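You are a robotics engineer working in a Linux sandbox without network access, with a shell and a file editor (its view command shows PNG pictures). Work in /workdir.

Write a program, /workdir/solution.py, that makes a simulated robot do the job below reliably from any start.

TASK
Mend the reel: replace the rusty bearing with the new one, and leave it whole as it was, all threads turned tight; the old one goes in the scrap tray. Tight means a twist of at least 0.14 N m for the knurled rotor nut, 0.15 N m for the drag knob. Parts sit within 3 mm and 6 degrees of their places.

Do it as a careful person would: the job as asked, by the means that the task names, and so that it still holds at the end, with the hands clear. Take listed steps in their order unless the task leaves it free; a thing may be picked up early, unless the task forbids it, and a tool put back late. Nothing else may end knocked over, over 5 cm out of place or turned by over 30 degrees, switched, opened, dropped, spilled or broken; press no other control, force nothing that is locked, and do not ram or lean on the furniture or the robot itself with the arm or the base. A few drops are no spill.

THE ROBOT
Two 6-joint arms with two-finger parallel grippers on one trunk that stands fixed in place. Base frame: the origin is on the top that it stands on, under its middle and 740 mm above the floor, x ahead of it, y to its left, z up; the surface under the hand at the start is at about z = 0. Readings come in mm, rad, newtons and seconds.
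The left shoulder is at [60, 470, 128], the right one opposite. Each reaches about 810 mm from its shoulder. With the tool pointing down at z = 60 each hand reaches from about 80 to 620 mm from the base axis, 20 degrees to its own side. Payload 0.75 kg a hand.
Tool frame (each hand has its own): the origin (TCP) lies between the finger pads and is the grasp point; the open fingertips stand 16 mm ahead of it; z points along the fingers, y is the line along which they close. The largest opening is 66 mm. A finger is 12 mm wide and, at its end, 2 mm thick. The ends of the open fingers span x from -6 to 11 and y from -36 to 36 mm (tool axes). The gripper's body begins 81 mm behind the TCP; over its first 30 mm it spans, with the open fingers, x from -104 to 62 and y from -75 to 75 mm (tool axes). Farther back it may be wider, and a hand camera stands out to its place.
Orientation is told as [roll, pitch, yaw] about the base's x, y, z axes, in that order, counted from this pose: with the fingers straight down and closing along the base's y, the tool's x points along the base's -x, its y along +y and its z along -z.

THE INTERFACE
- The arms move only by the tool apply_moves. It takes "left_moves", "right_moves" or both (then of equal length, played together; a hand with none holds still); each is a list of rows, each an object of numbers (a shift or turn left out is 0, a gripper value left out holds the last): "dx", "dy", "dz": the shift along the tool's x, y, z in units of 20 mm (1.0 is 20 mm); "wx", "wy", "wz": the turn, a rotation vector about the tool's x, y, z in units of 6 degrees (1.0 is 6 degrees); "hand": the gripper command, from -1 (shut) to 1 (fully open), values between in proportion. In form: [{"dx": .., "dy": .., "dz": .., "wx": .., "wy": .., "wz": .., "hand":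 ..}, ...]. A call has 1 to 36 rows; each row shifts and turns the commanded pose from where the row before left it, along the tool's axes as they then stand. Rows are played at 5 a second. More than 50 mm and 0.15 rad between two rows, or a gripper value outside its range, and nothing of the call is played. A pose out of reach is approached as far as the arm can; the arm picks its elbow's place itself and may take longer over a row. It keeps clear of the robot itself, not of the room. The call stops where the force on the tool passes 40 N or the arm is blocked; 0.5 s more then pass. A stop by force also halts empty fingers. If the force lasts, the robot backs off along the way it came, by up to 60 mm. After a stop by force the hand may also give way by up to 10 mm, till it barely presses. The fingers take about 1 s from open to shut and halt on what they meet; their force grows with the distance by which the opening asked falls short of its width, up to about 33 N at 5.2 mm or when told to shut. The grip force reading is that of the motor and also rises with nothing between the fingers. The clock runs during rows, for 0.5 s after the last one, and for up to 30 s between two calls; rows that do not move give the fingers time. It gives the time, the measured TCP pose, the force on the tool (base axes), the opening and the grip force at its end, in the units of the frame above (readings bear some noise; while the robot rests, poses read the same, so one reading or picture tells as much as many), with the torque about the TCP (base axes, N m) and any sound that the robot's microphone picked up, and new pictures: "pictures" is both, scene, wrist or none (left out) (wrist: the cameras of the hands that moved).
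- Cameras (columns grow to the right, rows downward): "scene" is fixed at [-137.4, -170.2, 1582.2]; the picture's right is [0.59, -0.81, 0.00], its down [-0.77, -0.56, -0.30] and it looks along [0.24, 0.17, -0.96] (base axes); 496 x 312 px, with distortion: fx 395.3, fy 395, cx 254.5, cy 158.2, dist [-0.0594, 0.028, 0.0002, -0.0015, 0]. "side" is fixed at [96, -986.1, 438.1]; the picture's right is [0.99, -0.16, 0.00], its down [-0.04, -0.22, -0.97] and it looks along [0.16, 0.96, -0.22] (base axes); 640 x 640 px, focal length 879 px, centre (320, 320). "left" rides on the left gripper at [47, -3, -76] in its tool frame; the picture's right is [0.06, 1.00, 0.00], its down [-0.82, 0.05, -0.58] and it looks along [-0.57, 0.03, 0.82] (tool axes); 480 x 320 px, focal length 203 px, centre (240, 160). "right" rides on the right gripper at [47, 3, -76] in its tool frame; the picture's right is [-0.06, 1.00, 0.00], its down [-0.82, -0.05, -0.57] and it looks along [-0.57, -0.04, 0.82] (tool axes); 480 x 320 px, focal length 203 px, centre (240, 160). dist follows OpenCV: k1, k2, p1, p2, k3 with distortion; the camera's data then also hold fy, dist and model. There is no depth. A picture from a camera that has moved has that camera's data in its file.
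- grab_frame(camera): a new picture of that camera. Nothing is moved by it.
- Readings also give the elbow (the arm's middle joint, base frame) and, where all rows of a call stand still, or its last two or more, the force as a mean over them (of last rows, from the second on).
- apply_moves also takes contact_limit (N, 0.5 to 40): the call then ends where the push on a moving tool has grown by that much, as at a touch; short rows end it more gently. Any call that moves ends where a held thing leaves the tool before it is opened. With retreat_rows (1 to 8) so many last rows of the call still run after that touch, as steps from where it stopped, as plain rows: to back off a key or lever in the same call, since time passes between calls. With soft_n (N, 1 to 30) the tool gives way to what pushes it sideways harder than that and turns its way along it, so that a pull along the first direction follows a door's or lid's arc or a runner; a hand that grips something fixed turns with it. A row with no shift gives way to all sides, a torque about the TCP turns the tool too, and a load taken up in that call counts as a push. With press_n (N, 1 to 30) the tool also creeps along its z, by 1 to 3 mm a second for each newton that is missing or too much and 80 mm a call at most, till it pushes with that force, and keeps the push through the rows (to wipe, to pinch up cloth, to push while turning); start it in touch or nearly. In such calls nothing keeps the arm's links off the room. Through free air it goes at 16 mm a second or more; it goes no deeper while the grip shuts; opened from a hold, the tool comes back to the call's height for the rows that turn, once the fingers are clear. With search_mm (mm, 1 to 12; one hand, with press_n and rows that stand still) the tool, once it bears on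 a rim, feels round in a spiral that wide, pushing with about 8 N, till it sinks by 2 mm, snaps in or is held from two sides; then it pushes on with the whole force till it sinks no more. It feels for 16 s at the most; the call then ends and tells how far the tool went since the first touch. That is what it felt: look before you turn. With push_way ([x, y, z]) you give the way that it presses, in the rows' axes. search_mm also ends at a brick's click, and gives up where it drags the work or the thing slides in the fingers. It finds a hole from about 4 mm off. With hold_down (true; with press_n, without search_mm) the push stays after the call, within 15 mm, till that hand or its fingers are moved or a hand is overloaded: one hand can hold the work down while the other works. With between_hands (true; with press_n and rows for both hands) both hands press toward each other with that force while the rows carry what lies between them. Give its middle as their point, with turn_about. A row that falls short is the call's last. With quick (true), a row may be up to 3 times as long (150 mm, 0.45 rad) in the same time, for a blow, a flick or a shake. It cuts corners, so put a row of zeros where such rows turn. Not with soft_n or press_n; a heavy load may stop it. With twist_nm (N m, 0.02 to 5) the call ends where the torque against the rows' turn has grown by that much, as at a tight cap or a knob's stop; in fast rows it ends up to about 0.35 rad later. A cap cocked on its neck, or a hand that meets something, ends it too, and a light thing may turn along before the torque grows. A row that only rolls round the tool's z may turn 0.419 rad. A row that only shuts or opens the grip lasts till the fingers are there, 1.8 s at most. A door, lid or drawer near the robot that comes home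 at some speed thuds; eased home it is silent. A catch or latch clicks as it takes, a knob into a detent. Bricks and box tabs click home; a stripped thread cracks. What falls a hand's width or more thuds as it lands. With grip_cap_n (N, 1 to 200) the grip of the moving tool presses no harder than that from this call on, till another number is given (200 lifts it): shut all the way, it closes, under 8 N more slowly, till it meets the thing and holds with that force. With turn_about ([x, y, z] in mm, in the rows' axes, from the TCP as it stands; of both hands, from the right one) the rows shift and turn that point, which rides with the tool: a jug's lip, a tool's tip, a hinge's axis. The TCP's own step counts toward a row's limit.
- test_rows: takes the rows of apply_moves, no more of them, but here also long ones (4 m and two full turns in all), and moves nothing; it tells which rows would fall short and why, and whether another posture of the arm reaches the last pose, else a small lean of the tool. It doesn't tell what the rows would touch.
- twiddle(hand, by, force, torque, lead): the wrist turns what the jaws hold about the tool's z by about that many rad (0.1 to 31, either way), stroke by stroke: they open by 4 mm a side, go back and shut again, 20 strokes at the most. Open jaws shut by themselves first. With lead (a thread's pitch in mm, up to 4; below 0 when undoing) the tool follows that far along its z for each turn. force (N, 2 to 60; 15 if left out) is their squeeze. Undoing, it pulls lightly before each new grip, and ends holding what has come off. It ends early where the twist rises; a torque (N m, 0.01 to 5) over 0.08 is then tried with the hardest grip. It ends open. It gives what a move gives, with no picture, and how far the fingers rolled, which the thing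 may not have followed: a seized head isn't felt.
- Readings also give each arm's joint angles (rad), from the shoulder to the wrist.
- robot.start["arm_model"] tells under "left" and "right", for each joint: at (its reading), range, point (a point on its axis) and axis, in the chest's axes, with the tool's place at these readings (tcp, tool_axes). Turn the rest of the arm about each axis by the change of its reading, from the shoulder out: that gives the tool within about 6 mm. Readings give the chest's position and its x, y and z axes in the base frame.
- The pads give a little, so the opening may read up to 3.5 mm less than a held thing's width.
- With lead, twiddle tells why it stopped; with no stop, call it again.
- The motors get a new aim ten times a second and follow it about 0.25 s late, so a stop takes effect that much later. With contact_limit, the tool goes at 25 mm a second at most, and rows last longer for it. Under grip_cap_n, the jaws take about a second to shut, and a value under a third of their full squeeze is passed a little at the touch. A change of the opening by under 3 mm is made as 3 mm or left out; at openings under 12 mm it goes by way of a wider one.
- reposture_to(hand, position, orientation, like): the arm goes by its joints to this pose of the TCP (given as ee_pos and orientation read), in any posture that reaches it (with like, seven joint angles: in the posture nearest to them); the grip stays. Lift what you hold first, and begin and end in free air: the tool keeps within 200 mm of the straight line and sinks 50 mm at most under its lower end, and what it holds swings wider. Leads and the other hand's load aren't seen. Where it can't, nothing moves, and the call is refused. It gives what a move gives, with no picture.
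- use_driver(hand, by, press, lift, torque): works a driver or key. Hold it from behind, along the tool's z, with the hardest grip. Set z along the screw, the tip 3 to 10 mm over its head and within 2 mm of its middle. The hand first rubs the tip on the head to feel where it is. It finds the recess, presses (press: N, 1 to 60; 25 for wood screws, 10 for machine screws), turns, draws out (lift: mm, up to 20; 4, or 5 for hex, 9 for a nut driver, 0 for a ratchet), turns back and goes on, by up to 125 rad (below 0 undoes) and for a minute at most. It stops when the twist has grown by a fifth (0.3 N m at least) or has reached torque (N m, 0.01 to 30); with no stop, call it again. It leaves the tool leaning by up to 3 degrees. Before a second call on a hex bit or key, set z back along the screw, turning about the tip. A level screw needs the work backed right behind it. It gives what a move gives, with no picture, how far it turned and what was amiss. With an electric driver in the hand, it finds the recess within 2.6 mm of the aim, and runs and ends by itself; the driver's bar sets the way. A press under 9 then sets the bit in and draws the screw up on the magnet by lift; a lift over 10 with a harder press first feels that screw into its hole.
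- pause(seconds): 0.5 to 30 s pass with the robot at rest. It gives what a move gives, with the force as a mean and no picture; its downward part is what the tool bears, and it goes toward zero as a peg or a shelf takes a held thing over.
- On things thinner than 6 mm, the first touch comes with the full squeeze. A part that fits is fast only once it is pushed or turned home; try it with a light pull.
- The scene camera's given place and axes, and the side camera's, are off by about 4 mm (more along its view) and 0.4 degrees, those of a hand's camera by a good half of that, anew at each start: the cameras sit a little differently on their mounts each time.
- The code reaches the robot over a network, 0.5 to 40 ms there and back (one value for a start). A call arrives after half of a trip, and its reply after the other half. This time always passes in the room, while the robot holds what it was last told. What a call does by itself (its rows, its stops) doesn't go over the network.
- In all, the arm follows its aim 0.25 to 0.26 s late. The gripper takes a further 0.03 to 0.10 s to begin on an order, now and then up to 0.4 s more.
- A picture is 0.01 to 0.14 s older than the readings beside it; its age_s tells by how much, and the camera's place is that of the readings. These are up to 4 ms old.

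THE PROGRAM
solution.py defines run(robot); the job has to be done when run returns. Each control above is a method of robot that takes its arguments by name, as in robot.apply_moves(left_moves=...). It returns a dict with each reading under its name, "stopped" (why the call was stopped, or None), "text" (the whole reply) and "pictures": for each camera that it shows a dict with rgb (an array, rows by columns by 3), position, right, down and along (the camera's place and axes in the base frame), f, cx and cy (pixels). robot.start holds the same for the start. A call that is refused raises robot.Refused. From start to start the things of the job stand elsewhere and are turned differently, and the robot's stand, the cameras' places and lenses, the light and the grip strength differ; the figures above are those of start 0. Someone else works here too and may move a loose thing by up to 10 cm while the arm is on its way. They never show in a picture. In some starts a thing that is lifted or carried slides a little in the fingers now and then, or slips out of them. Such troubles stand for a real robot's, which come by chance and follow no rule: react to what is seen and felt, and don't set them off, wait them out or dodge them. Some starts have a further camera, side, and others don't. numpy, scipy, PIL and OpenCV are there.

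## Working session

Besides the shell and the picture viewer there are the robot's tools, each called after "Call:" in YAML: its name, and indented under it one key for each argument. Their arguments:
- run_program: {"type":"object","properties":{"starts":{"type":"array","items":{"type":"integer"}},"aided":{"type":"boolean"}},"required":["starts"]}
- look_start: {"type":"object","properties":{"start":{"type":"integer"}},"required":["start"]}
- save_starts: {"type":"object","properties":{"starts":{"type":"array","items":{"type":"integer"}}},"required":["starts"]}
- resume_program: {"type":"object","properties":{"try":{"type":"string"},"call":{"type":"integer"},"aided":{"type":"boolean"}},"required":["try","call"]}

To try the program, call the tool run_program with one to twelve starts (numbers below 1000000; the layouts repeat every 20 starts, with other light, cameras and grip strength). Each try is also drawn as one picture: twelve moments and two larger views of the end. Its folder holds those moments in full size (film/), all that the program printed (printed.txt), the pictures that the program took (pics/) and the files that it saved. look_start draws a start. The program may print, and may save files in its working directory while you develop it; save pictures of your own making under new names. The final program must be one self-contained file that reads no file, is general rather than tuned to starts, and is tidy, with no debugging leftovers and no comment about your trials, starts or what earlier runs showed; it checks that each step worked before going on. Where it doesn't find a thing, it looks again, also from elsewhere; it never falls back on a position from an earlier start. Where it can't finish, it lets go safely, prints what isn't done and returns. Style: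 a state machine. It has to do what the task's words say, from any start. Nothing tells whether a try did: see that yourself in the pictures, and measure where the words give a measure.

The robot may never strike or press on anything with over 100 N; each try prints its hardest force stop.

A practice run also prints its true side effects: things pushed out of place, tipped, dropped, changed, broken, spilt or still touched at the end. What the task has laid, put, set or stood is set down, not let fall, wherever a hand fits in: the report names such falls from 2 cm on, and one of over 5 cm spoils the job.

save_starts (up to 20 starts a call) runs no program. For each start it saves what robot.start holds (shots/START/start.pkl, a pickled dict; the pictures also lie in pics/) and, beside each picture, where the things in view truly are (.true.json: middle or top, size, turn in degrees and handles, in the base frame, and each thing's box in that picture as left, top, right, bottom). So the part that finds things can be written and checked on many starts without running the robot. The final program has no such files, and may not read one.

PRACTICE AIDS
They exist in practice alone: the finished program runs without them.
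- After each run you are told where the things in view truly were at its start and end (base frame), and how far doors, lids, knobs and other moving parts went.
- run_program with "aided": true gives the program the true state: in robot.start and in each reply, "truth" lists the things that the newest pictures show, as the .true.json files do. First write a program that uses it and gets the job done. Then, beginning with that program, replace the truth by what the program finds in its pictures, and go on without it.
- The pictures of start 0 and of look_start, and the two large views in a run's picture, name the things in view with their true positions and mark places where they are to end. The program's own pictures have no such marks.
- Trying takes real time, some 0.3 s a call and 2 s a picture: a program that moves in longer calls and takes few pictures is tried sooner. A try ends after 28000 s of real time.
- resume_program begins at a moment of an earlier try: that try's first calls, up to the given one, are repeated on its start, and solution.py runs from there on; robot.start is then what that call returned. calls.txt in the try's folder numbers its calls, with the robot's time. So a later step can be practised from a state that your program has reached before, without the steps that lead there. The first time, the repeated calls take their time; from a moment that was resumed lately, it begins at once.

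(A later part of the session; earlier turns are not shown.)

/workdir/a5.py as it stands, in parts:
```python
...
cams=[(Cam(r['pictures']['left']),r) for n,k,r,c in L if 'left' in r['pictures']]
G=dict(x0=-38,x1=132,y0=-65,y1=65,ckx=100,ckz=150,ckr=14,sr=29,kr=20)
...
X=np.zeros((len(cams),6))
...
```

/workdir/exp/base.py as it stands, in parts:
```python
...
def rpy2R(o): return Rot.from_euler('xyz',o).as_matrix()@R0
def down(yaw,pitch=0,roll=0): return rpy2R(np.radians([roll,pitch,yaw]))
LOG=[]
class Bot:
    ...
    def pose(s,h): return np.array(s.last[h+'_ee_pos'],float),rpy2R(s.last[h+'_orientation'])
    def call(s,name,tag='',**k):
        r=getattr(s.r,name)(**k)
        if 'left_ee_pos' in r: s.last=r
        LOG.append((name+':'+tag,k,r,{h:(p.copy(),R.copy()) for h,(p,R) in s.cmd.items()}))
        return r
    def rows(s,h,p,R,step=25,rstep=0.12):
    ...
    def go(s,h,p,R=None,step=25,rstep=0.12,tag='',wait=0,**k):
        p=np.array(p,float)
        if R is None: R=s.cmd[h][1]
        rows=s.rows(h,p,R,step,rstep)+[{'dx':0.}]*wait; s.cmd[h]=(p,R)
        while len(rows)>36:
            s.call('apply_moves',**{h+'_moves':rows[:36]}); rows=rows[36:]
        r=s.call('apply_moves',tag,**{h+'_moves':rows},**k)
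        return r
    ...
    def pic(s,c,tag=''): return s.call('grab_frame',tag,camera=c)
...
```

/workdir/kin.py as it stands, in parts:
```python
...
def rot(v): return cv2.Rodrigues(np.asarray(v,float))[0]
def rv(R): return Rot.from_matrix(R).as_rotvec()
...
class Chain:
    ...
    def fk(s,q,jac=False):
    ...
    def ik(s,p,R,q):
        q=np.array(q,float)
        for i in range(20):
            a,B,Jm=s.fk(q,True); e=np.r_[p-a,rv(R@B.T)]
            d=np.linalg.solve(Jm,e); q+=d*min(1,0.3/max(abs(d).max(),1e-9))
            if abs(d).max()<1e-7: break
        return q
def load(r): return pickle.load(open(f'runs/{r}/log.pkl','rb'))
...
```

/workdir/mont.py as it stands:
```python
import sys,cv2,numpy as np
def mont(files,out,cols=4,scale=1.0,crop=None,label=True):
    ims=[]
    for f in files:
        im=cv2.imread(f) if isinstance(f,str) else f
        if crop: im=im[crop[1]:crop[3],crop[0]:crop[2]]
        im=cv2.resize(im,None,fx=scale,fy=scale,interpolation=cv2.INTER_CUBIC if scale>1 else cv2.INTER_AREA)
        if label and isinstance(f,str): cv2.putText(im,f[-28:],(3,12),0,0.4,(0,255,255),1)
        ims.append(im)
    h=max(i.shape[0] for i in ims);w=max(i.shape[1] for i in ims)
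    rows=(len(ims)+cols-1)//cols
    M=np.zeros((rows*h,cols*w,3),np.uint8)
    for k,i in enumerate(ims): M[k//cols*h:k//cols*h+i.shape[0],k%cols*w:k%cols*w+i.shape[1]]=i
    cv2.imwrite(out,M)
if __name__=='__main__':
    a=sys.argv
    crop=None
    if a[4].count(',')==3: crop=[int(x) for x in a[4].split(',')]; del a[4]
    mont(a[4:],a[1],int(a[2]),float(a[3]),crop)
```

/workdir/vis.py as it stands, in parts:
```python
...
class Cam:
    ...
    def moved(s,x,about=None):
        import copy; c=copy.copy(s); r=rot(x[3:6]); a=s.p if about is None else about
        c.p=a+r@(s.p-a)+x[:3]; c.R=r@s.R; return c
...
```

```bash
cd /workdir
cat > lg.py <<'E'
from kin import *
import sys
np.set_printoptions(precision=1)
L=load(sys.argv[1]); ch=Chain(L[0][2],'left') if 'arm_model' in L[0][2] else Chain(load('002_start0')[0][2],'left')
for i,(n,k,r,c) in enumerate(L):
    if c and 'left_ee_pos' in r and int(sys.argv[2])<=i<=int(sys.argv[3]):
        qm=np.array(r['left_joint angles'])[J]
        qc=ch.ik(*c['left'],qm)
        print(i,n[12:],r['t'],'cmd',c['left'][0],np.int32((qc-qm)*1e3),r['left_ee_pos']-c['left'][0],r['left_ft_force'])
E
python3 lg.py 004_start0 0 8;  python3 lg.py 003_start0 40 70; R=runs/004_start0/pics; python3 mont.py v/a.jpg 2 1.5 $R/009_left.png $R/013_left.png; python3 mont.py v/b.jpg 3 2.5 240,150,440,420 $R/010_side.png $R/014_side.png $R/022_side.png; python3 mont.py v/a.jpg 1 1 v/a.jpg v/b.jpg
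```

```text
1 to 2.5 cmd [302.3  98.8 258. ] [ 0 10  6 -2 -7 -4] [-1.2  1.4  7.1] [0.7, -1.7, 2.8]
2 fix 3.2 cmd [303.3  97.7 253.9] [ 0 10  6 -3 -5  0] [-1.3  1.3  6.3] [-0.1, 0.3, 1.6]
3 grip 4.1 cmd [303.3  97.7 253.9] [ 1  9  4 -3 -5  0] [-0.9  1.   5.8] [1.1, -1.5, 3.3]
4 to 5.8 cmd [302.3  98.8 201. ] [  1 -24  11  -1  -7   0] [ 1.4 -1.8 -7.3] [3.9, -6.6, 3.2]
5 fix 6.5 cmd [301.2 100.2 211.3] [  2 -27  -4  -1  -2   0] [  0.9  -0.4 -13.7] [1.8, -1.4, -1.7]
6 fix 7.3 cmd [301.3  99.4 217.7] [  0 -21 -13  -2   4   0] [  0.2  -0.  -14.3] [-0.7, 0.2, -3.4]
7 fix 8.0 cmd [302.   99.  218.3] [  0 -22  -9  -1  -1  -1] [  0.    0.3 -13.2] [-0.6, 0.8, -3.0]
40 j0 30.0 cmd [295.5  97.1 270. ] [ 0  3 -5  3  4  0] [0.5 0.9 0.4] [-0.7, 0.6, -0.5]
41 j0 30.7 cmd [295.   96.8 270. ] [ 1  3 -5  3  4  0] [0.9 1.1 0.4] [-2.1, 4.1, -3.3]
42 j0 31.5 cmd [294.4  96.4 270. ] [ 0  3 -3  3  4 -4] [0.6 0.8 0.5] [-0.3, 1.4, -0.5]
43 back 32.2 cmd [300. 100. 270.] [ 0  3 -5 -2  4  0] [-0.4  0.   0.8] [0.2, -0.8, 1.0]
44 j1 32.9 cmd [303.2  95.  250. ] [ 0 13 -3 -2  2  1] [-0.8  1.5  4.9] [-2.3, 3.5, -1.6]
45 j1 33.6 cmd [302.9  95.5 252. ] [ 0  2 -3 -2  0  1] [-0.5  0.5  0.3] [-2.3, 2.8, -2.1]
46 j1 34.4 cmd [302.6  96.  254. ] [ 0 -2  1 -2 -4  1] [-0.1  0.3 -0.4] [-2.5, 5.5, -3.9]
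47 j1 35.1 cmd [302.3  96.4 256. ] [ 0 -6  1 -2 -4  1] [ 0.2 -0.2 -2.3] [-2.8, 3.4, -2.8]
48 j1 35.9 cmd [302.   96.9 258. ] [  0 -11   3  -2  -6   1] [ 0.5 -0.5 -3.9] [-1.4, 0.8, -1.6]
49 j1 36.6 cmd [301.7  97.4 260. ] [  0 -15   3  -1  -2   1] [ 1.2 -1.5 -5.9] [1.1, -1.7, -1.2]
50 j1 37.4 cmd [301.4  97.9 262. ] [  0 -20   3  -1  -2   1] [ 1.5 -1.9 -7.7] [2.1, -2.4, 0.1]
51 j1 38.1 cmd [301.   98.4 264. ] [  0 -22   3   0  -2   1] [ 2.1 -2.3 -9.6] [3.1, -4.6, 2.6]
52 j1 38.8 cmd [300.7  98.9 266. ] [  0 -27   3   0  -2   1] [  2.3  -2.8 -11.5] [1.5, -2.2, -1.0]
53 j1 39.6 cmd [300.3  99.5 268. ] [  0 -22   3  -2   0   1] [ 1.7 -3.  -9.7] [3.8, -6.7, 2.0]
54 j1 40.4 cmd [300. 100. 270.] [  0 -26   1   0   0   1] [  2.6  -3.  -10.9] [2.7, -5.3, 2.1]
55 j1 41.1 cmd [299.6 100.5 272. ] [  0 -26   1   0   0   1] [  2.4  -3.1 -11.2] [2.6, -4.7, 1.4]
56 j1 41.8 cmd [299.3 101.1 274. ] [  0 -26   1  -2   0   1] [  1.7  -3.4 -11.1] [3.2, -4.2, 1.5]
57 j1 42.5 cmd [298.9 101.6 275.9] [  0 -26   1  -1   0   1] [  1.9  -3.3 -11.3] [4.1, -4.2, 2.0]
58 j1 43.3 cmd [298.6 102.2 277.9] [  0 -26   1   0   0   1] [  2.3  -2.8 -11.1] [2.5, -4.9, 1.6]
59 j1 44.1 cmd [298.2 102.8 279.9] [  0 -23   1  -1  -2   1] [  1.6  -3.1 -10.6] [3.7, -6.1, 3.5]
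60 j1 44.8 cmd [297.8 103.4 281.9] [  0 -23   1   0   0   1] [  2.3  -2.9 -10. ] [3.4, -4.8, 2.0]
61 j1 45.7 cmd [297.4 103.9 283.8] [  0 -25   1  -1  -6   1] [  1.6  -2.4 -11. ] [2.0, -3.0, 0.1]
62 j1 46.5 cmd [297.1 104.5 285.8] [  0 -21   1  -2  -2   1] [ 1.2 -2.7 -9.3] [3.6, -5.9, 3.3]
63 j1 47.2 cmd [296.7 105.1 287.7] [  0 -24   1  -2  -2   1] [  1.5  -3.1 -10.7] [1.4, -1.9, -1.2]
64 j1 47.9 cmd [296.3 105.7 289.7] [  0 -20   0  -1  -2   1] [ 1.6 -2.1 -8.7] [3.2, -5.3, 2.1]
65 j1 48.6 cmd [296.7 105.1 287.7] [  0 -15   0   0   0   1] [ 1.4 -1.5 -6.6] [1.0, -2.9, 0.5]
66 j1 49.4 cmd [297.1 104.5 285.8] [  0 -11   0   0   0   1] [ 1.  -0.9 -4.9] [3.6, -5.4, 3.8]
67 j1 50.1 cmd [297.4 103.9 283.8] [ 0 -6 -1  0  0  1] [ 0.9 -0.5 -3. ] [0.6, -1.6, 1.6]
68 j1 50.8 cmd [297.8 103.4 281.9] [ 0 -2 -1  0  0  1] [ 0.5  0.  -1.1] [1.8, -3.1, 3.3]
69 j1 51.5 cmd [298.2 102.8 279.9] [ 0  2 -1  0  0  1] [0.1 0.6 0.8] [0.7, 0.9, -0.2]
70 j1 52.3 cmd [298.6 102.2 277.9] [ 0  6 -1  0 -2  1] [-0.9  1.9  2.8] [-3.4, 4.6, -3.0]
```

View /workdir/v/a.jpg

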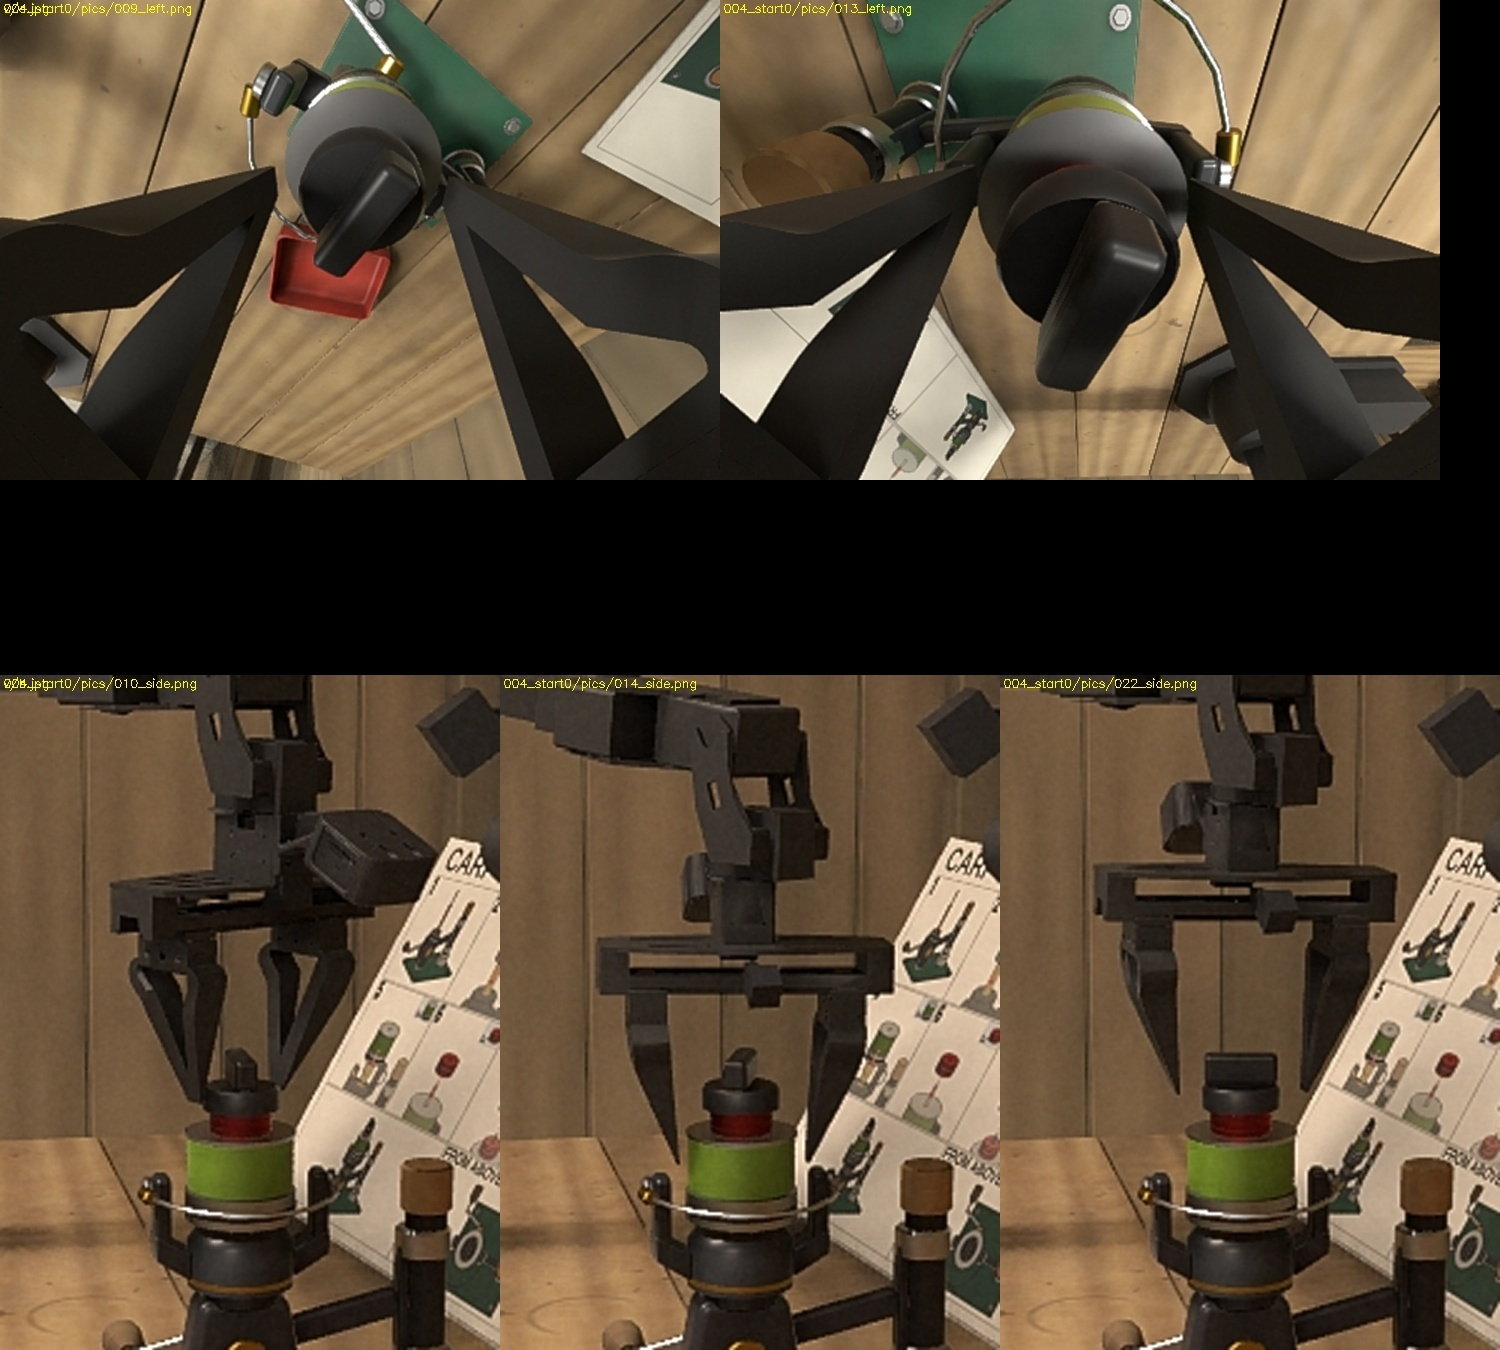

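```bash
cd /workdir; cat > exp/e4.py <<'E'
def main(b):
    np.set_printoptions(precision=1)
    h='left'; ch=Chain(b.r.start,h)
    c=np.array([170,60,0.]);R=down(-70)
    def sh(t):
        r=b.last;qm=np.array(r['left_joint angles'])[J];qc=ch.ik(*b.cmd[h],qm)
        return f"{t} q2={qc[1]*1e3:.0f} {np.int32((qc-qm)*1e3)[[1,2,4]]} {r['left_ee_pos']-b.cmd[h][0]}"
    b.go(h,c+[0,0,300],R)
    for z0 in (250,130):
      b.go(h,c+[0,0,z0-30],R);b.go(h,c+[0,0,z0],R,step=5)
      for step in (1,2.5,5,10,25):
        for D in (10,20,35,50,80):
            if D/step>36: continue
            b.go(h,c+[0,0,z0-D],R,step=step); s=sh(f'z{z0} s{step} D{D} dn')
            b.go(h,c+[0,0,z0],R,step=step); print(s,'|',sh('up'))
    b.go(h,c+[0,0,250],R)
    for z in range(245,150,-5):
        b.go(h,c+[0,0,z],R);print(sh(z))
E
cat kin.py exp/base.py exp/e4.py > solution.py
```

```text
(no output)
```

Call:
run_program:
  starts: [0]
  aided: true

```text
start 0: the program ran to its end; ended at 242 s after 117 calls; force stops 0; side effects: none; picture: runs/005_start0/film.png
truly, at the start (base frame, mm): new bearing middle [173.0, -117.0, 8.0], turned -44.0 degrees; reel rotor middle [300.0, 84.0, 120.0], turned -90.0 degrees; loaded spool middle [300.0, 100.0, 149.0], turned -90.0 degrees; drag pack middle [300.0, 100.0, 178.0], turned -90.0 degrees; drag knob middle [300.0, 100.0, 198.0], turned -90.0 degrees; scrap tray inside top [369.0, -74.0, 4.0], turned 19.0 degrees; scrap tray middle [369.0, -74.0, 15.0], turned 19.0 degrees
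truly, at the end (base frame, mm): new bearing middle [173.0, -117.0, 8.0], turned -44.0 degrees; reel rotor middle [300.0, 84.0, 120.0], turned -90.0 degrees; loaded spool middle [300.0, 100.0, 149.0], turned -90.0 degrees; drag pack middle [300.0, 100.0, 178.0], turned -90.0 degrees; drag knob middle [300.0, 100.0, 198.0], turned -90.0 degrees; scrap tray inside top [369.0, -74.0, 4.0], turned 19.0 degrees; scrap tray middle [369.0, -74.0, 15.0], turned 19.0 degrees
 | up q2=257 [-22  -9   3] [  0.    2.1 -12.4]
z130 s2.5 D50 dn q2=309 [10  5 -7] [ 1.  -0.9  5.8] | up q2=257 [-26 -11   3] [  0.3   2.5 -14. ]
z130 s2.5 D80 dn q2=351 [ 8  7 -6] [ 1.3 -1.6  5.8] | up q2=257 [-26 -12   3] [  0.    2.9 -14.3]
z130 s5 D10 dn q2=265 [-15   5  -6] [ 0.9  0.3 -5.5] | up q2=257 [-24 -11   3] [  0.1   2.4 -14.1]
z130 s5 D20 dn q2=275 [-6  6 -7] [ 0.8 -0.2 -0.6] | up q2=257 [-24  -9   3] [  0.2   2.3 -12.7]
z130 s5 D35 dn q2=291 [ 9  5 -6] [ 0.9 -0.6  5.6] | up q2=257 [-24  -9   3] [  0.3   2.2 -13.4]
z130 s5 D50 dn q2=309 [ 6  9 -8] [ 1.  -1.6  5.9] | up q2=257 [-26  -9   3] [  0.1   2.3 -14.2]
z130 s5 D80 dn q2=351 [ 8  7 -6] [ 1.1 -1.7  5.9] | up q2=257 [-24 -14   5] [  0.    3.2 -14.4]
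z130 s10 D10 dn q2=265 [-15   5  -5] [ 0.9 -0.2 -5. ] | up q2=257 [-22 -14   6] [  0.1   3.1 -13.9]
z130 s10 D20 dn q2=275 [-4  6 -7] [ 1.1 -0.5 -0.1] | up q2=257 [-22 -12   5] [  0.1   2.6 -13.3]
z130 s10 D35 dn q2=291 [ 7  9 -6] [ 1.2 -1.4  5.7] | up q2=257 [-26 -14   6] [  0.1   2.8 -15.3]
z130 s10 D50 dn q2=309 [ 8  5 -5] [ 0.3 -1.2  5.2] | up q2=257 [-26  -9   3] [ -0.6   2.1 -13.9]
z130 s10 D80 dn q2=351 [ 8 10 -8] [ 1.2 -2.3  6.3] | up q2=257 [-24 -16   6] [ -0.2   3.2 -14.9]
z130 s25 D10 dn q2=265 [-15   2  -3] [ 0.8  0.1 -6.1] | up q2=257 [-24 -14   5] [  0.    3.1 -14.3]
z130 s25 D20 dn q2=275 [ -6  11 -10] [ 1.  -0.9  1. ] | up q2=257 [-24  -7   3] [  0.3   1.8 -12.6]
z130 s25 D35 dn q2=291 [ 6  9 -6] [ 1.1 -1.5  5.5] | up q2=257 [-27 -11   6] [  0.4   1.8 -14.9]
z130 s25 D50 dn q2=309 [ 3 14 -8] [ 2.  -2.6  5.7] | up q2=257 [-27 -11   6] [  0.9   2.4 -14.8]
z130 s25 D80 dn q2=351 [  6  12 -10] [ 2.2 -2.4  6.7] | up q2=257 [-27  -9   3] [  1.    2.1 -14.2]
245 q2=233 [-18   8  -4] [ 2.  -2.2 -5.3]
240 q2=230 [-19   7  -5] [ 1.9 -2.  -6.4]
235 q2=228 [-21  10  -5] [ 2.  -2.4 -6.4]
230 q2=227 [-23  11  -7] [ 1.9 -2.6 -6.5]
225 q2=226 [-24   7  -3] [ 1.8 -2.5 -8.1]
220 q2=225 [-25   9  -4] [ 2.1 -2.7 -7.5]
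215 q2=224 [-26  11  -5] [ 1.7 -2.7 -7.2]
210 q2=224 [-24   9  -5] [ 1.9 -2.  -8.1]
205 q2=224 [-24   8  -6] [ 1.7 -1.5 -8.2]
200 q2=224 [-23   4  -5] [ 1.3 -1.2 -8.7]
195 q2=225 [-23   6  -4] [ 1.3 -1.8 -7.6]
190 q2=225 [-22   7  -6] [ 1.3 -1.4 -7. ]
185 q2=227 [-19  10  -6] [ 1.2 -1.7 -5.5]
180 q2=228 [-17   7  -5] [ 1.  -1.2 -5.7]
175 q2=230 [-16   7  -7] [ 1.1 -0.6 -5. ]
170 q2=232 [-14   5  -6] [ 0.8 -0.5 -4.7]
165 q2=234 [-12   7  -6] [ 0.6 -0.8 -2.7]
160 q2=236 [-9  8 -4] [ 0.5 -0.9 -1.6]
155 q2=239 [-6  4 -5] [ 0.2  0.  -1.6]
```

```bash
cd /workdir
cat a5.py > a6.py; sed -i 's/^    print(i,p,.*//; s/^    if w==2: print.*//' a6.py; cat >> a6.py <<'E'
ch=Chain(L[0][2],'left');O=[]
c0,r0=cams[0];Rt=rpy2R(r0['left_orientation']);Rc=Rt.T@c0.R;pc=np.array([46.6,-2.7,-75.6])
print({k:round(float(v),2) for k,v in G.items()})
for i,(c,r) in enumerate(cams):
    a=C+[0,0,172];c2=c.moved(X[i],a);s=(a-c2.p)@c2.R
    p1,R1=ch.fk(np.array(r['left_joint angles'])[J]);p2,R2=np.array(r['left_ee_pos']),rpy2R(r['left_orientation'])
    O.append(np.r_[p1+R1@(pc+Rc@s)-a,p2+R2@(pc+Rc@s)-a,c.p+c.R@s-a,p2-p1,np.degrees(X[i,3:])])
O=np.array(O);print(O[[1,2,3,4,6,8,14,16,18,20,25,27,29,31,33]]);print('sd',O[1:25].std(0), (O[1:25,:3]+O[1:25,3:6]).std(0)/2)
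E
for r in 0 9 11; do python3 a6.py 003_start$r; done
```

```text
{'x0': -36.14, 'x1': 134.73, 'y0': -64.92, 'y1': 65.13, 'ckx': 100.7, 'ckz': 151.56, 'ckr': 13.71, 'sr': 28.99, 'kr': 20.0}
[[ 2.06  4.53  1.59  1.93  4.68  1.06  1.49  3.32  1.09 -0.05  0.1  -0.54 -1.21  1.02 -1.55]
 [ 1.87  3.91  1.09  2.01  4.55  0.93  1.57  2.93  0.88  0.24  0.48 -0.16 -1.25  0.92 -1.51]
 [ 1.52  4.41  1.    1.82  4.49  0.82  1.42  3.07  1.03  0.29  0.09 -0.18 -1.27  1.06 -1.61]
 [ 1.78  3.9   1.23  2.19  4.54  1.16  1.76  2.87  1.14  0.38  0.53 -0.08 -1.27  0.96 -1.59]
 [ 1.98  4.87  0.47  2.45  5.04  0.82  2.63  3.55  0.84  0.4   0.19  0.35 -1.22  0.88 -1.66]
 [ 2.12  3.85  1.21  1.78  3.59  1.02  1.2   2.43  1.35 -0.31 -0.2  -0.18 -1.39  0.94 -1.53]
 [ 1.97  4.02  1.09  1.91  4.14  0.92  1.53  2.8   0.93 -0.05  0.11 -0.17 -1.23  0.97 -1.54]
 [ 1.44  4.69  0.92  1.25  4.29  1.32  1.14  3.44  1.17 -0.29 -0.31  0.4  -1.25  1.02 -1.55]
 [ 1.46  3.87  0.63  1.85  4.02  1.02  1.51  2.8   0.99  0.41  0.23  0.4  -1.3   0.84 -1.6 ]
 [ 1.73  4.76  0.6   2.08  4.26  0.87  1.87  3.    1.1   0.15 -0.29  0.26 -1.35  1.08 -1.56]
 [ 2.23  1.32  0.66  2.44  1.47  0.26  2.54  0.48  0.32  0.11  0.04 -0.4  -2.02  0.59 -2.07]
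 [ 1.56  3.53  1.12  1.73  3.67  0.77  1.56  2.37  0.81  0.01 -0.01 -0.35 -1.52  0.96 -1.75]
 [ 3.02  4.92  1.6   3.35  4.98  0.98  2.82  4.05  1.12  0.19 -0.09 -0.63 -1.1   0.79 -1.65]
 [ 5.39  3.43 -0.17  5.68  3.47  0.07  5.11  2.74  0.35  0.    0.08  0.23 -1.17  0.21 -1.73]
 [ 6.32  1.82  1.79  5.82  2.03  1.56  5.75  1.4   1.93 -0.36  0.09 -0.22 -1.47  0.   -1.61]]
sd [0.35 0.35 0.31 0.3  0.31 0.16 0.33 0.29 0.15 0.29 0.22 0.35 0.05 0.08 0.05] [0.28 0.3  0.17]
{'x0': -37.46, 'x1': 133.47, 'y0': -65.17, 'y1': 65.17, 'ckx': 106.9, 'ckz': 142.62, 'ckr': 15.37, 'sr': 28.98, 'kr': 20.0}
[[ 0.86  0.99  0.21  0.74  1.13  0.33 -0.59  2.52  0.31 -0.09  0.13  0.11 -2.52  0.42 -1.22]
 [ 0.27  2.2  -0.02  0.13  1.69  0.33 -1.16  3.25  0.02 -0.12 -0.38  0.35 -2.27  0.43 -1.17]
 [ 1.06  3.8   0.71  1.17  3.46  0.2  -0.3   5.05  0.15  0.03 -0.41 -0.52 -1.81  0.22 -0.9 ]
 [ 1.13  0.55  0.3   1.08  0.29  0.28 -0.07  1.76  0.43 -0.14 -0.12 -0.02 -2.8   0.23 -1.22]
 [ 1.12  2.3   0.35  0.87  2.3   0.03 -0.46  3.69 -0.02 -0.1  -0.06 -0.32 -2.21  0.31 -1.08]
 [ 1.47  3.28  1.63  1.58  3.54  1.15  0.29  4.86  1.51  0.28  0.19 -0.49 -1.7   0.1  -0.9 ]
 [ 0.53  0.77  0.66  0.97  1.02  0.89 -0.18  2.65  0.84  0.43  0.2   0.23 -2.38  0.18 -1.21]
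 [ 1.27  0.95  0.41  1.16  0.8   1.15 -0.13  2.28  0.81 -0.28 -0.15  0.74 -2.63  0.12 -1.12]
 [ 1.51  2.05  0.34  1.26  1.73  0.25 -0.06  3.1   0.44 -0.15 -0.22 -0.08 -2.28  0.08 -1.24]
 [ 1.05  2.2   0.24  0.96  1.65  0.5  -0.16  3.3   0.36 -0.19 -0.39  0.25 -2.34  0.36 -1.13]
 [ 2.41  5.47  2.17  2.56  5.79  1.57  1.47  6.21  1.8   0.34  0.29 -0.59 -1.8  -0.47 -1.22]
 [ 1.31  2.27  0.46  1.45  2.58  0.15 -0.08  3.6   0.15  0.27  0.12 -0.31 -2.44  0.14 -1.21]
 [-0.14  0.26 -0.02 -0.11  0.57  0.05 -1.25  1.73  0.05  0.11  0.17  0.07 -2.76  0.32 -1.11]
 [-1.06 -1.06 -3.03 -0.48 -0.79 -3.16 -0.96  0.63 -2.97  0.59  0.21 -0.13 -2.98  0.03 -0.71]
 [-1.17  0.24  0.17 -1.1   0.38  0.53 -1.39  1.56  0.55  0.09  0.33  0.37 -3.09  0.36 -0.93]]
sd [0.41 0.85 0.39 0.3  0.81 0.31 0.31 0.77 0.35 0.25 0.23 0.3  0.25 0.1  0.1 ] [0.34 0.82 0.32]
{'x0': -38.03, 'x1': 131.8, 'y0': -64.74, 'y1': 64.74, 'ckx': 97.68, 'ckz': 131.75, 'ckr': 13.24, 'sr': 29.0, 'kr': 20.0}
[[ 4.04 -3.02  0.1   3.6  -2.99  0.08  2.73 -1.53 -0.21 -0.41 -0.04 -0.01 -0.25  2.76  4.77]
 [ 3.59 -2.08  0.15  3.24 -1.97 -0.11  2.47 -0.64 -0.08 -0.16 -0.02 -0.26 -0.24  2.7   4.89]
 [ 3.6  -3.17 -0.17  3.94 -3.09 -0.49  3.46 -1.41  0.02  0.38  0.07 -0.32 -0.35  2.52  4.76]
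 [ 2.94 -3.33  0.36  3.42 -3.12  0.19  2.39 -1.72  0.02  0.39  0.08 -0.18 -0.19  2.91  4.85]
 [ 3.82 -3.32 -0.06  3.99 -2.78  0.04  3.17 -1.19 -0.22  0.33  0.4   0.12 -0.31  2.74  4.82]
 [ 2.45 -2.89 -0.78  2.97 -2.68 -0.54  2.18 -0.93 -0.23  0.42  0.34  0.24 -0.16  2.57  4.85]
 [ 3.02 -2.61  0.12  2.94 -2.24  0.    2.2  -0.86 -0.02 -0.05  0.25 -0.11 -0.34  2.57  4.9 ]
 [ 3.04 -4.15 -0.47  3.49 -3.52 -0.29  2.62 -2.14 -0.33  0.38  0.51  0.18 -0.15  2.55  4.78]
 [ 3.58 -2.23 -0.06  4.16 -2.52  0.16  3.5  -0.93 -0.07  0.43 -0.23  0.22 -0.24  2.84  4.84]
 [ 2.04 -2.89  0.66  1.91 -2.68  0.12  0.95 -1.3   0.11 -0.03 -0.01 -0.52 -0.    2.83  4.92]
 [ 3.29 -3.4   0.3   3.23 -3.36  0.63  3.17 -1.72  0.91 -0.01  0.12  0.32 -1.15  2.33  4.56]
 [ 3.44 -3.05  0.02  3.64 -2.84 -0.04  3.12 -1.49  0.27  0.33  0.2  -0.06 -0.59  2.73  4.64]
 [ 4.15 -3.16 -0.28  4.75 -3.11  0.35  4.03 -1.29  0.36  0.51  0.23  0.62 -0.01  2.37  4.76]
 [ 3.85 -5.13 -0.05  4.01 -5.22  0.18  3.54 -3.24  0.31  0.15 -0.13  0.22 -0.37  1.79  4.62]
 [ 4.31 -4.75  2.87  4.79 -4.95  3.    4.38 -2.95  2.98  0.36 -0.1   0.12 -0.8  -6.4   4.74]]
sd [0.59 0.49 0.36 0.55 0.35 0.26 0.59 0.33 0.2  0.31 0.25 0.34 0.1  0.11 0.06] [0.54 0.39 0.26]
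```

```bash
cd /workdir; cat > exp/b1.py <<'E'
h='left'; C=np.array([300,100,0.])
ER=rot(np.radians([-1.4,0.8,-1.7])); EP=np.array([-2.3,1.2,-1.0])
class A:
    def __init__(s,b):
        s.b=b; s.ch=Chain(pickle.load(open('/workdir/shots/0/start.pkl','rb')),h)
        s.lo=np.array([-2,-25,-10,-2,-6,-4])*1e-3; s.hi=np.array([2,7,8,2,4,3])*1e-3
    def q(s): return s.ch.ik(*s.b.pose(h),np.array(s.b.last['left_joint angles'])[J])
    def true(s):
        p,R=s.b.pose(h); return p+EP,ER@R
    def yaw(s):
        R=s.true()[1]; return np.degrees(np.arctan2(-R[0,1],R[1,1]))
    def send(s,Q,tag='',**k):
        b=s.b; rows=[]
        for q in Q:
            p,R=s.ch.fk(q); rows+=b.rows(h,p,R,45,0.145); b.cmd[h]=(p,R)
        while len(rows)>36:
            b.call('apply_moves',left_moves=rows[:36]); rows=rows[36:]
        r=b.call('apply_moves',tag,left_moves=rows,**k)
        if r['stopped']: print('STOP',r['stopped'])
        return r
    def line(s,p,yaw,step=25,**k):
        q=s.q(); p0,Ra=s.b.pose(h); p=np.array(p,float)-EP; R=ER.T@down(yaw)
        y0=np.degrees(q[5]-q[0]); w=np.radians(yaw-y0); rest=rv(R@(rot([0,0,w])@Ra).T)
        n=int(max(np.linalg.norm(p-p0)/step,abs(w)/.12))+1
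        qc=s.ch.ik(*s.b.cmd[h],q); Q=[]; qd=q.copy(); qp=q.copy(); way=np.zeros(6)
        for i in range(1,n+1):
            t=i/n; qd=s.ch.ik(p0+(p-p0)*t,rot(rest*t)@rot([0,0,w*t])@Ra,qd)
            d=qd-qp; mv=abs(d)>np.array([.7,2,2,2,2,4])*1e-3
            way=np.where(mv,np.sign(d),way); qp=np.where(mv,qd,qp)
            qc=np.where(way>0,qd+s.hi,np.where(way<0,qd+s.lo,qc)); Q.append(qc)
        return s.send(Q,'line',**k)
    def to(s,p,yaw,step=25,n=3,tol=0.7):
        p=np.array(p,float); E=[]
        for i in range(n):
            s.line(p,yaw,step); e=s.true()[0]-p; E.append(e)
            if np.linalg.norm(e[:2])<tol and abs(e[2])<1.5: break
        print(len(LOG)-1,'to',p,yaw,*E,'F',s.b.last['left_ft_force'],'w',s.b.last['left_width'])
    def roll(s,a,step=0.4,**k):
        b=s.b; n=int(abs(a)/step)+1
        r=b.call('apply_moves','roll',left_moves=[{'wz':float(np.degrees(-a/n)/6)}]*n,**k)
        b.cmd[h]=(b.cmd[h][0],b.cmd[h][1]@rot([0,0,-a])); return r
    def st(s,t=''):
        r=s.b.last; q=s.q()
        print(len(LOG)-1,t,s.true()[0],'yaw %.1f'%s.yaw(),np.int32((s.ch.ik(*s.b.cmd[h],q)-q)*1e3),'F',r['left_ft_force'],'Tz',r['left_ft_torque'][2],'w',r['left_width'],r['left_finger_force'],r['stopped'] or '',txt(r) or '')
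    def grip(s,w,**k):
        s.b.call('apply_moves','grip',left_moves=[{'hand':max(-1,min(1,w/33-1))}],**k); s.st('grip')
def tr(b,names='',cams=('left',)):
    for c in cams: b.pic(c)
    for t in LOG[-1][2].get('truth',[]):
        if any(n in t['name'] for n in names.split()): print('   T',t['name'],t.get('centre'),t['size'],t['yaw'],t.get('tilt'))
def txt(r): return [l for l in r['text'].split('\n') if not l.startswith(('left_','right_','chest','t:','left joints'))]
np.set_printoptions(precision=1)
E
cat > exp/e5.py <<'E'
def main(b):
    a=A(b)
    a.to(C+[0,0,260],-200)
    a.grip(54)
    for i in range(5):
        a.to(C+[0,0,201+i],-200,step=10)
        a.grip(0,grip_cap_n=15)
        a.line(a.true()[0]+[0,0,3],-200); a.st('pull')
        for k in range(3):
            a.roll(np.radians(100)); a.st('roll'); tr(b,'knob',())
        z=a.true()[0][2]
        a.line(a.true()[0]+[0,0,8],100); a.st('pull'); tr(b,'knob')
        if a.true()[0][2]>z+5: break
        a.line(a.true()[0]+[0,0,-1],100); a.st('relax')
        a.grip(54); a.roll(np.radians(-300)); a.st('back')
    a.to(C+[0,0,260],100,step=5); tr(b,'knob',('left','side'))
    a.to(C+[0,0,260],-60,step=5); tr(b,'knob',('left','side'))
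E
cat kin.py exp/base.py exp/b1.py exp/e5.py > solution.py
```

```text
(no output)
```

Call:
run_program:
  starts: [0]
  aided: true

```text
start 0: the program ran to its end; ended at 95 s after 69 calls; force stops 0; side effects: none; picture: runs/006_start0/film.png
truly, at the start (base frame, mm): new bearing middle [173.0, -117.0, 8.0], turned -44.0 degrees; reel rotor middle [300.0, 84.0, 120.0], turned -90.0 degrees; loaded spool middle [300.0, 100.0, 149.0], turned -90.0 degrees; drag pack middle [300.0, 100.0, 178.0], turned -90.0 degrees; drag knob middle [300.0, 100.0, 198.0], turned -90.0 degrees; scrap tray inside top [369.0, -74.0, 4.0], turned 19.0 degrees; scrap tray middle [369.0, -74.0, 15.0], turned 19.0 degrees
truly, at the end (base frame, mm): new bearing middle [173.0, -117.0, 8.0], turned -44.0 degrees; reel rotor middle [300.0, 84.0, 120.0], turned -90.0 degrees; loaded spool middle [300.0, 100.0, 149.0], turned -90.0 degrees; drag pack middle [300.0, 100.0, 178.0], turned -90.0 degrees; drag knob middle [300.0, 100.0, 202.0], turned -39.0 degrees; scrap tray inside top [369.0, -74.0, 4.0], turned 19.0 degrees; scrap tray middle [369.0, -74.0, 15.0], turned 19.0 degrees; leaflet middle [543.0, 396.0, 133.0], turned -79.0 degrees
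 13] F [-6.9, 7.9, -2.9] Tz -0.04 w 38.9 12.5  
   T drag knob [300.0, 100.0, 201.0] [40.0, 40.0, 28.0] -176.0 0
43 roll [298.7 101.  205.3] yaw -0.9 [ -1   3 -12  -5  -2  11] F [-6.0, 8.6, -5.1] Tz -0.01 w 38.9 13.1  
   T drag knob [300.0, 100.0, 201.0] [40.0, 40.0, 28.0] -76.0 0
44 roll [299.7  99.8 205.9] yaw 99.3 [-2  1 -6 -3 -1  8] F [-4.5, 4.2, -2.7] Tz -0.02 w 38.9 12.6  
   T drag knob [300.0, 100.0, 201.0] [40.0, 40.0, 28.0] 24.0 0
45 pull [299.7 100.2 207. ] yaw 99.9 [ -1 -28 -27  -3  16   5] F [-1.2, 0.1, -18.0] Tz -0.02 w 38.9 13.3  
   T drag knob [300.0, 100.0, 201.0] [40.0, 40.0, 28.0] 24.0 0
47 relax [299.7 100.4 207. ] yaw 100.1 [ -1 -19   2  -4   0   2] F [3.3, -8.0, 4.0] Tz 0.01 w 38.9 12.3  
48 grip [299.9 101.1 206.4] yaw 100.1 [  0 -18   0  -3   0   3] F [3.6, -5.1, 1.8] Tz 0.0 w 53.8 0.0  
49 back [300.7 101.9 206.8] yaw 161.0 [  0 -16  -1   0   1 -12] F [-0.1, -0.8, -1.5] Tz -0.01 w 53.8 0.1  
50 to [300. 100. 205.] -200 [-0.4 -0.3  0.6] F [-4.9, 5.9, -3.2] w 53.8
51 grip [300.9 100.6 205.4] yaw 159.8 [  3   8 -10   3   4   0] F [-3.2, 7.5, 0.4] Tz 0.02 w 38.6 12.6  
52 pull [300.9 100.6 205.5] yaw 159.8 [  3   2 -13   4   6   0] F [-3.8, 7.2, -4.7] Tz -0.01 w 38.6 12.0  
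53 roll [300.  102.  205.9] yaw -100.9 [  3   0 -10   3  -6  13] F [-4.5, 9.8, 0.6] Tz -0.04 w 38.6 13.0  
   T drag knob [300.0, 100.0, 202.0] [40.0, 40.0, 28.0] 121.0 0
54 roll [298.8 100.8 206. ] yaw -1.0 [ 1  0 -7  0 -7 13] F [-1.4, 4.4, 0.6] Tz 0.01 w 38.6 12.5  
   T drag knob [300.0, 100.0, 202.0] [40.0, 40.0, 28.0] -139.0 0
55 roll [299.8 100.  206.3] yaw 99.1 [ 1  0 -6  1 -2 12] F [-1.6, 5.3, -4.2] Tz -0.01 w 38.6 13.2  
   T drag knob [300.0, 100.0, 202.0] [40.0, 40.0, 28.0] -39.0 0
56 pull [299.7 100.3 208.2] yaw 99.8 [  2 -30 -22   1  11   6] F [0.9, 0.7, -13.2] Tz -0.01 w 38.9 13.7  
   T drag knob [300.0, 100.0, 202.0] [40.0, 40.0, 28.0] -39.0 0
58 relax [299.6 100.5 208.2] yaw 99.8 [  3 -20   5  -1  -2   6] F [5.6, -6.8, 4.5] Tz 0.0 w 38.6 12.4  
59 grip [298.2  99.6 208. ] yaw 99.8 [ -1 -20   3   0  -1   2] F [3.4, -6.0, 2.2] Tz -0.01 w 53.8 0.1  
60 back [298.5 100.3 207.4] yaw 160.2 [  0 -17  -2   0   4  -2] F [2.3, -3.4, 1.9] Tz -0.02 w 53.8 0.0  
62 to [300. 100. 260.] 100 [-0.4 -0.2  0.9] F [-3.0, 5.9, -4.2] w 53.8
   T drag knob [300.0, 100.0, 202.0] [40.0, 40.0, 28.0] -39.0 0
67 to [300. 100. 260.] -60 [-1.1 -1.1  2.1] [-1.  -0.8  0.5] [-0.4 -0.7 -0.8] F [2.7, -4.2, 1.3] w 53.8
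   T drag knob [300.0, 100.0, 202.0] [40.0, 40.0, 28.0] -39.0 0
```

```bash
cd /workdir; R=runs/$(ls runs | tail -1); head -c -1400 $R/printed.txt; ls $R/pics/*.png | xargs -n1 basename | xargs
```

```text
1 to [300. 100. 260.] -200 [ 0.3  0.3 -0.6] F [0.0, -0.6, 2.0] w 65.9
2 grip [300.4 100.4 258.1] yaw 159.9 [-2  8  0  2  0 -2] F [-0.8, 1.5, 0.7] Tz -0.03 w 54.0 0.0  
3 to [300. 100. 201.] -200 [ 0.6  0.1 -0.5] F [3.8, -5.7, 2.2] w 54.0
4 grip [300.9 100.5 200.4] yaw 160.1 [  1 -23   3   0  -1   4] F [3.6, -5.3, 0.2] Tz 0.04 w 38.9 13.4  
5 pull [300.8 100.6 200.7] yaw 160.3 [  1 -25 -19  -1  12   0] F [0.4, -0.6, -19.0] Tz 0.11 w 38.9 12.7  
6 roll [299.6 101.8 201.5] yaw -100.4 [  0 -24 -18   0   3  10] F [-3.0, 3.9, -12.5] Tz 0.0 w 38.9 12.4  
   T drag knob [300.0, 100.0, 198.0] [40.0, 40.0, 28.0] 9.0 0
7 roll [298.7 100.8 201.7] yaw -0.7 [  0 -24 -16  -5   3  15] F [-0.9, 0.6, -12.0] Tz -0.02 w 38.9 12.3  
   T drag knob [300.0, 100.0, 199.0] [40.0, 40.0, 28.0] 108.0 0
8 roll [299.8  99.8 203. ] yaw 99.4 [  0 -24 -11  -2   5  13] F [-0.9, 0.6, -13.1] Tz -0.06 w 38.9 13.0  
   T drag knob [300.0, 100.0, 199.0] [40.0, 40.0, 28.0] -152.0 0
9 pull [299.6 101.4 207.9] yaw 100.0 [  0 -23 -24   0  11   3] F [-2.0, 2.9, -20.0] Tz -0.01 w 39.5 14.7  
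   T drag knob [300.0, 100.0, 199.0] [40.0, 40.0, 28.0] -152.0 0
11 relax [299.6 101.6 208.4] yaw 100.1 [ -1 -22   9   1  -7   2] F [4.2, -5.8, 4.7] Tz -0.06 w 39.1 13.2  
12 grip [299.7 101.9 208.2] yaw 100.2 [  1 -21   7  -3  -6   4] F [3.1, -5.8, 2.6] Tz 0.01 w 54.0 0.0  
13 back [299.8 102.4 205.9] yaw 161.1 [  0 -19  -3   0   3 -12] F [1.9, -1.4, 0.0] Tz -0.01 w 54.0 0.1  
16 to [300. 100. 202.] -200 [-0.7 -1.   3. ] [-1.6  0.3  1.2] [-1.3  0.3  0.9] F [-3.6, 5.5, -3.5] w 54.0
17 grip [300.1 100.7 202.8] yaw 160.0 [ 0  7 -8 -1  0 -1] F [-3.4, 5.3, -0.4] Tz 0.04 w 38.6 13.2  
18 pull [300.2 100.7 202.8] yaw 160.0 [  2   4 -14  -3   6  -2] F [-3.7, 6.6, -4.1] Tz 0.01 w 38.6 12.6  
19 roll [300.  101.1 203.2] yaw -100.7 [  2   3 -11  -1   1   9] F [-3.7, 5.0, 0.4] Tz -0.07 w 38.6 13.0  
   T drag knob [300.0, 100.0, 199.0] [40.0, 40.0, 28.0] -55.0 0
20 roll [299.7 100.7 203.3] yaw -1.1 [ 0  1 -7  0 -2 14] F [-3.5, 4.3, 0.5] Tz -0.06 w 38.6 12.1  
   T drag knob [300.0, 100.0, 199.0] [40.0, 40.0, 28.0] 45.0 0
21 roll [299.6 100.7 203.5] yaw 99.0 [ 0  2 -9  0  0 12] F [-1.9, 5.5, 0.4] Tz -0.03 w 38.6 12.7  
   T drag knob [300.0, 100.0, 200.0] [40.0, 40.0, 28.0] 145.0 0
22 pull [299.7 100.9 204.1] yaw 99.9 [ -1 -32 -24  -2  13   5] F [-0.4, 1.5, -12.2] Tz -0.05 w 38.6 12.9  
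   T drag knob [300.0, 100.0, 200.0] [40.0, 40.0, 28.0] 145.0 0
24 relax [299.7 101.  204. ] yaw 100.1 [  0 -23   8  -4  -6   1] F [4.1, -6.2, 3.6] Tz -0.03 w 38.6 13.0  
25 grip [300.1 101.4 204. ] yaw 100.2 [  0 -21   5  -2  -2   0] F [2.6, -3.8, 1.0] Tz 0.01 w 53.8 0.0  
26 back [300.6 102.2 202.5] yaw 160.9 [  1 -21   0  -2   0  -9] F [2.4, -3.4, 0.8] Tz -0.02 w 53.8 0.0  
28 to [300. 100. 203.] -200 [0.2 0.8 0.6] [0.2 0.6 0.7] F [-2.6, 5.2, -2.8] w 53.8
29 grip [300.6 100.5 203.3] yaw 159.8 [ 2  5 -7  0  0  0] F [-3.1, 6.0, 0.6] Tz 0.02 w 38.4 12.8  
30 pull [300.6 100.5 203.4] yaw 159.8 [ -1   1 -11   0   3   1] F [-4.5, 4.6, -4.3] Tz 0.02 w 38.4 12.8  
31 roll [300.  101.8 203.6] yaw -100.9 [  0   2 -11   0  -3  14] F [-7.0, 8.5, -0.1] Tz -0.04 w 38.4 13.0  
   T drag knob [300.0, 100.0, 200.0] [40.0, 40.0, 28.0] -115.0 0
32 roll [298.8 100.8 203.7] yaw -0.8 [-2  1 -9 -3 -4 10] F [-4.6, 6.3, -3.3] Tz -0.06 w 38.4 13.1  
   T drag knob [300.0, 100.0, 200.0] [40.0, 40.0, 28.0] -15.0 0
33 roll [299.9 100.  204. ] yaw 99.5 [-1  0 -7 -3  0  7] F [-2.6, 1.9, 0.8] Tz -0.04 w 38.4 12.7  
   T drag knob [300.0, 100.0, 200.0] [40.0, 40.0, 28.0] 85.0 0
34 pull [299.9 100.7 206.5] yaw 100.0 [  3 -29 -21  -2   9   4] F [-3.2, 4.8, -13.8] Tz -0.02 w 38.6 13.2  
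   T drag knob [300.0, 100.0, 200.0] [40.0, 40.0, 28.0] 86.0 0
36 relax [299.8 100.8 206.4] yaw 99.9 [  2 -20   3  -1   0   5] F [3.6, -5.1, 4.3] Tz -0.01 w 38.4 13.1  
37 grip [298.8 100.3 205.9] yaw 99.9 [  0 -17  -1   0   4   1] F [2.8, -4.4, 2.1] Tz 0.0 w 54.6 0.0  
38 back [298.7 100.8 206.2] yaw 160.4 [  0 -16  -2  -1   3  -6] F [1.7, -2.1, -0.6] Tz 0.02 w 54.6 0.1  
39 to [300. 100. 204.] -200 [0.2 0.5 0.5] F [-3.6, 4.9, -2.3] w 54.6
40 grip [300.7 100.6 204.5] yaw 160.0 [  0   8 -10   0   4  -2] F [-3.9, 5.3, -0.3] Tz 0.01 w 38.9 12.6  
41 pull [300.7 100.6 204.5] yaw 160.0 [  0   6 -19   0  13  -2] F [-4.3, 5.7, -4.7] Tz 0.02 w 38.9 13.0  
42 roll [299.8 101.8 204.6] yaw -100.9 [  0   4 -16  -1   1  13] F [-6.9, 7.9, -2.9] Tz -0.04 w 38.9 12.5  
   T drag knob [300.0, 100.0, 201.0] [40.0, 40.0, 28.0] -176.0 0
43 roll [298.7 101.  205.3] yaw -0.9 [ -1   3 -12  -5  -2  11] F [-6.0, 8.6, -5.1] Tz -0.01 w 38.9 13.1  
   T drag knob [300.0, 100.0, 201.0] [40.0, 40.0, 28.0] -76.0 0
44 roll [299.7  99.8 205.9] yaw 99.3 [-2  1 -6 -3 -1  8] F [-4.5, 4.2, -2.7] Tz -0.02 w 38.9 12.6  
   T drag knob [300.0, 100.0, 201.0] [40.0, 40.0, 28.0] 24.0 0
45 pull [299.7 100.2 207. ] yaw 99.9 [ -1 -28 -27  -3  16   5] F [-1.2, 0.1, -18.0] Tz -0.02 w 38.9 13.3  
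   T drag knob [300.0, 100.0, 201.0] [40.0, 40.0, 28.0] 24.0 0
47 relax [299.7 100.4 207. ] yaw 100.1 [ -1 -19   2  -4   0   2] F [3.3, -8.0, 4.0] Tz 0.01 w 38.9 12.3  
48 grip [299.9 101.1 206.4] yaw 100.1 [  0 -18   0  -3   0   3] F [3.6, -5.1, 1.8] Tz 0.0 w 53.8 0.0  
49 back [300.7 101.9 206.8] yaw 161.0 [  0 -16  -1   0   1 -12] F [-0.1, -0.8, -1.5] Tz -0.01 w 53.8 0.1  
50 to [300. 100. 205.] -200 [-0.4 -0.3  0.6] F [-4.9, 5.9, -3.2] w 53.8
51 grip [300.9 100.6 205.4] yaw 159.8 [  3   8 -10   3   4   0] F [-3.2, 7.5, 0.4] Tz 0.02 w 38.000_left.png 000_right.png 000_scene.png 000_side.png 012_left.png 028_left.png 042_left.png 056_left.png 069_left.png 077_left.png 078_side.png 083_left.png 084_side.png
```

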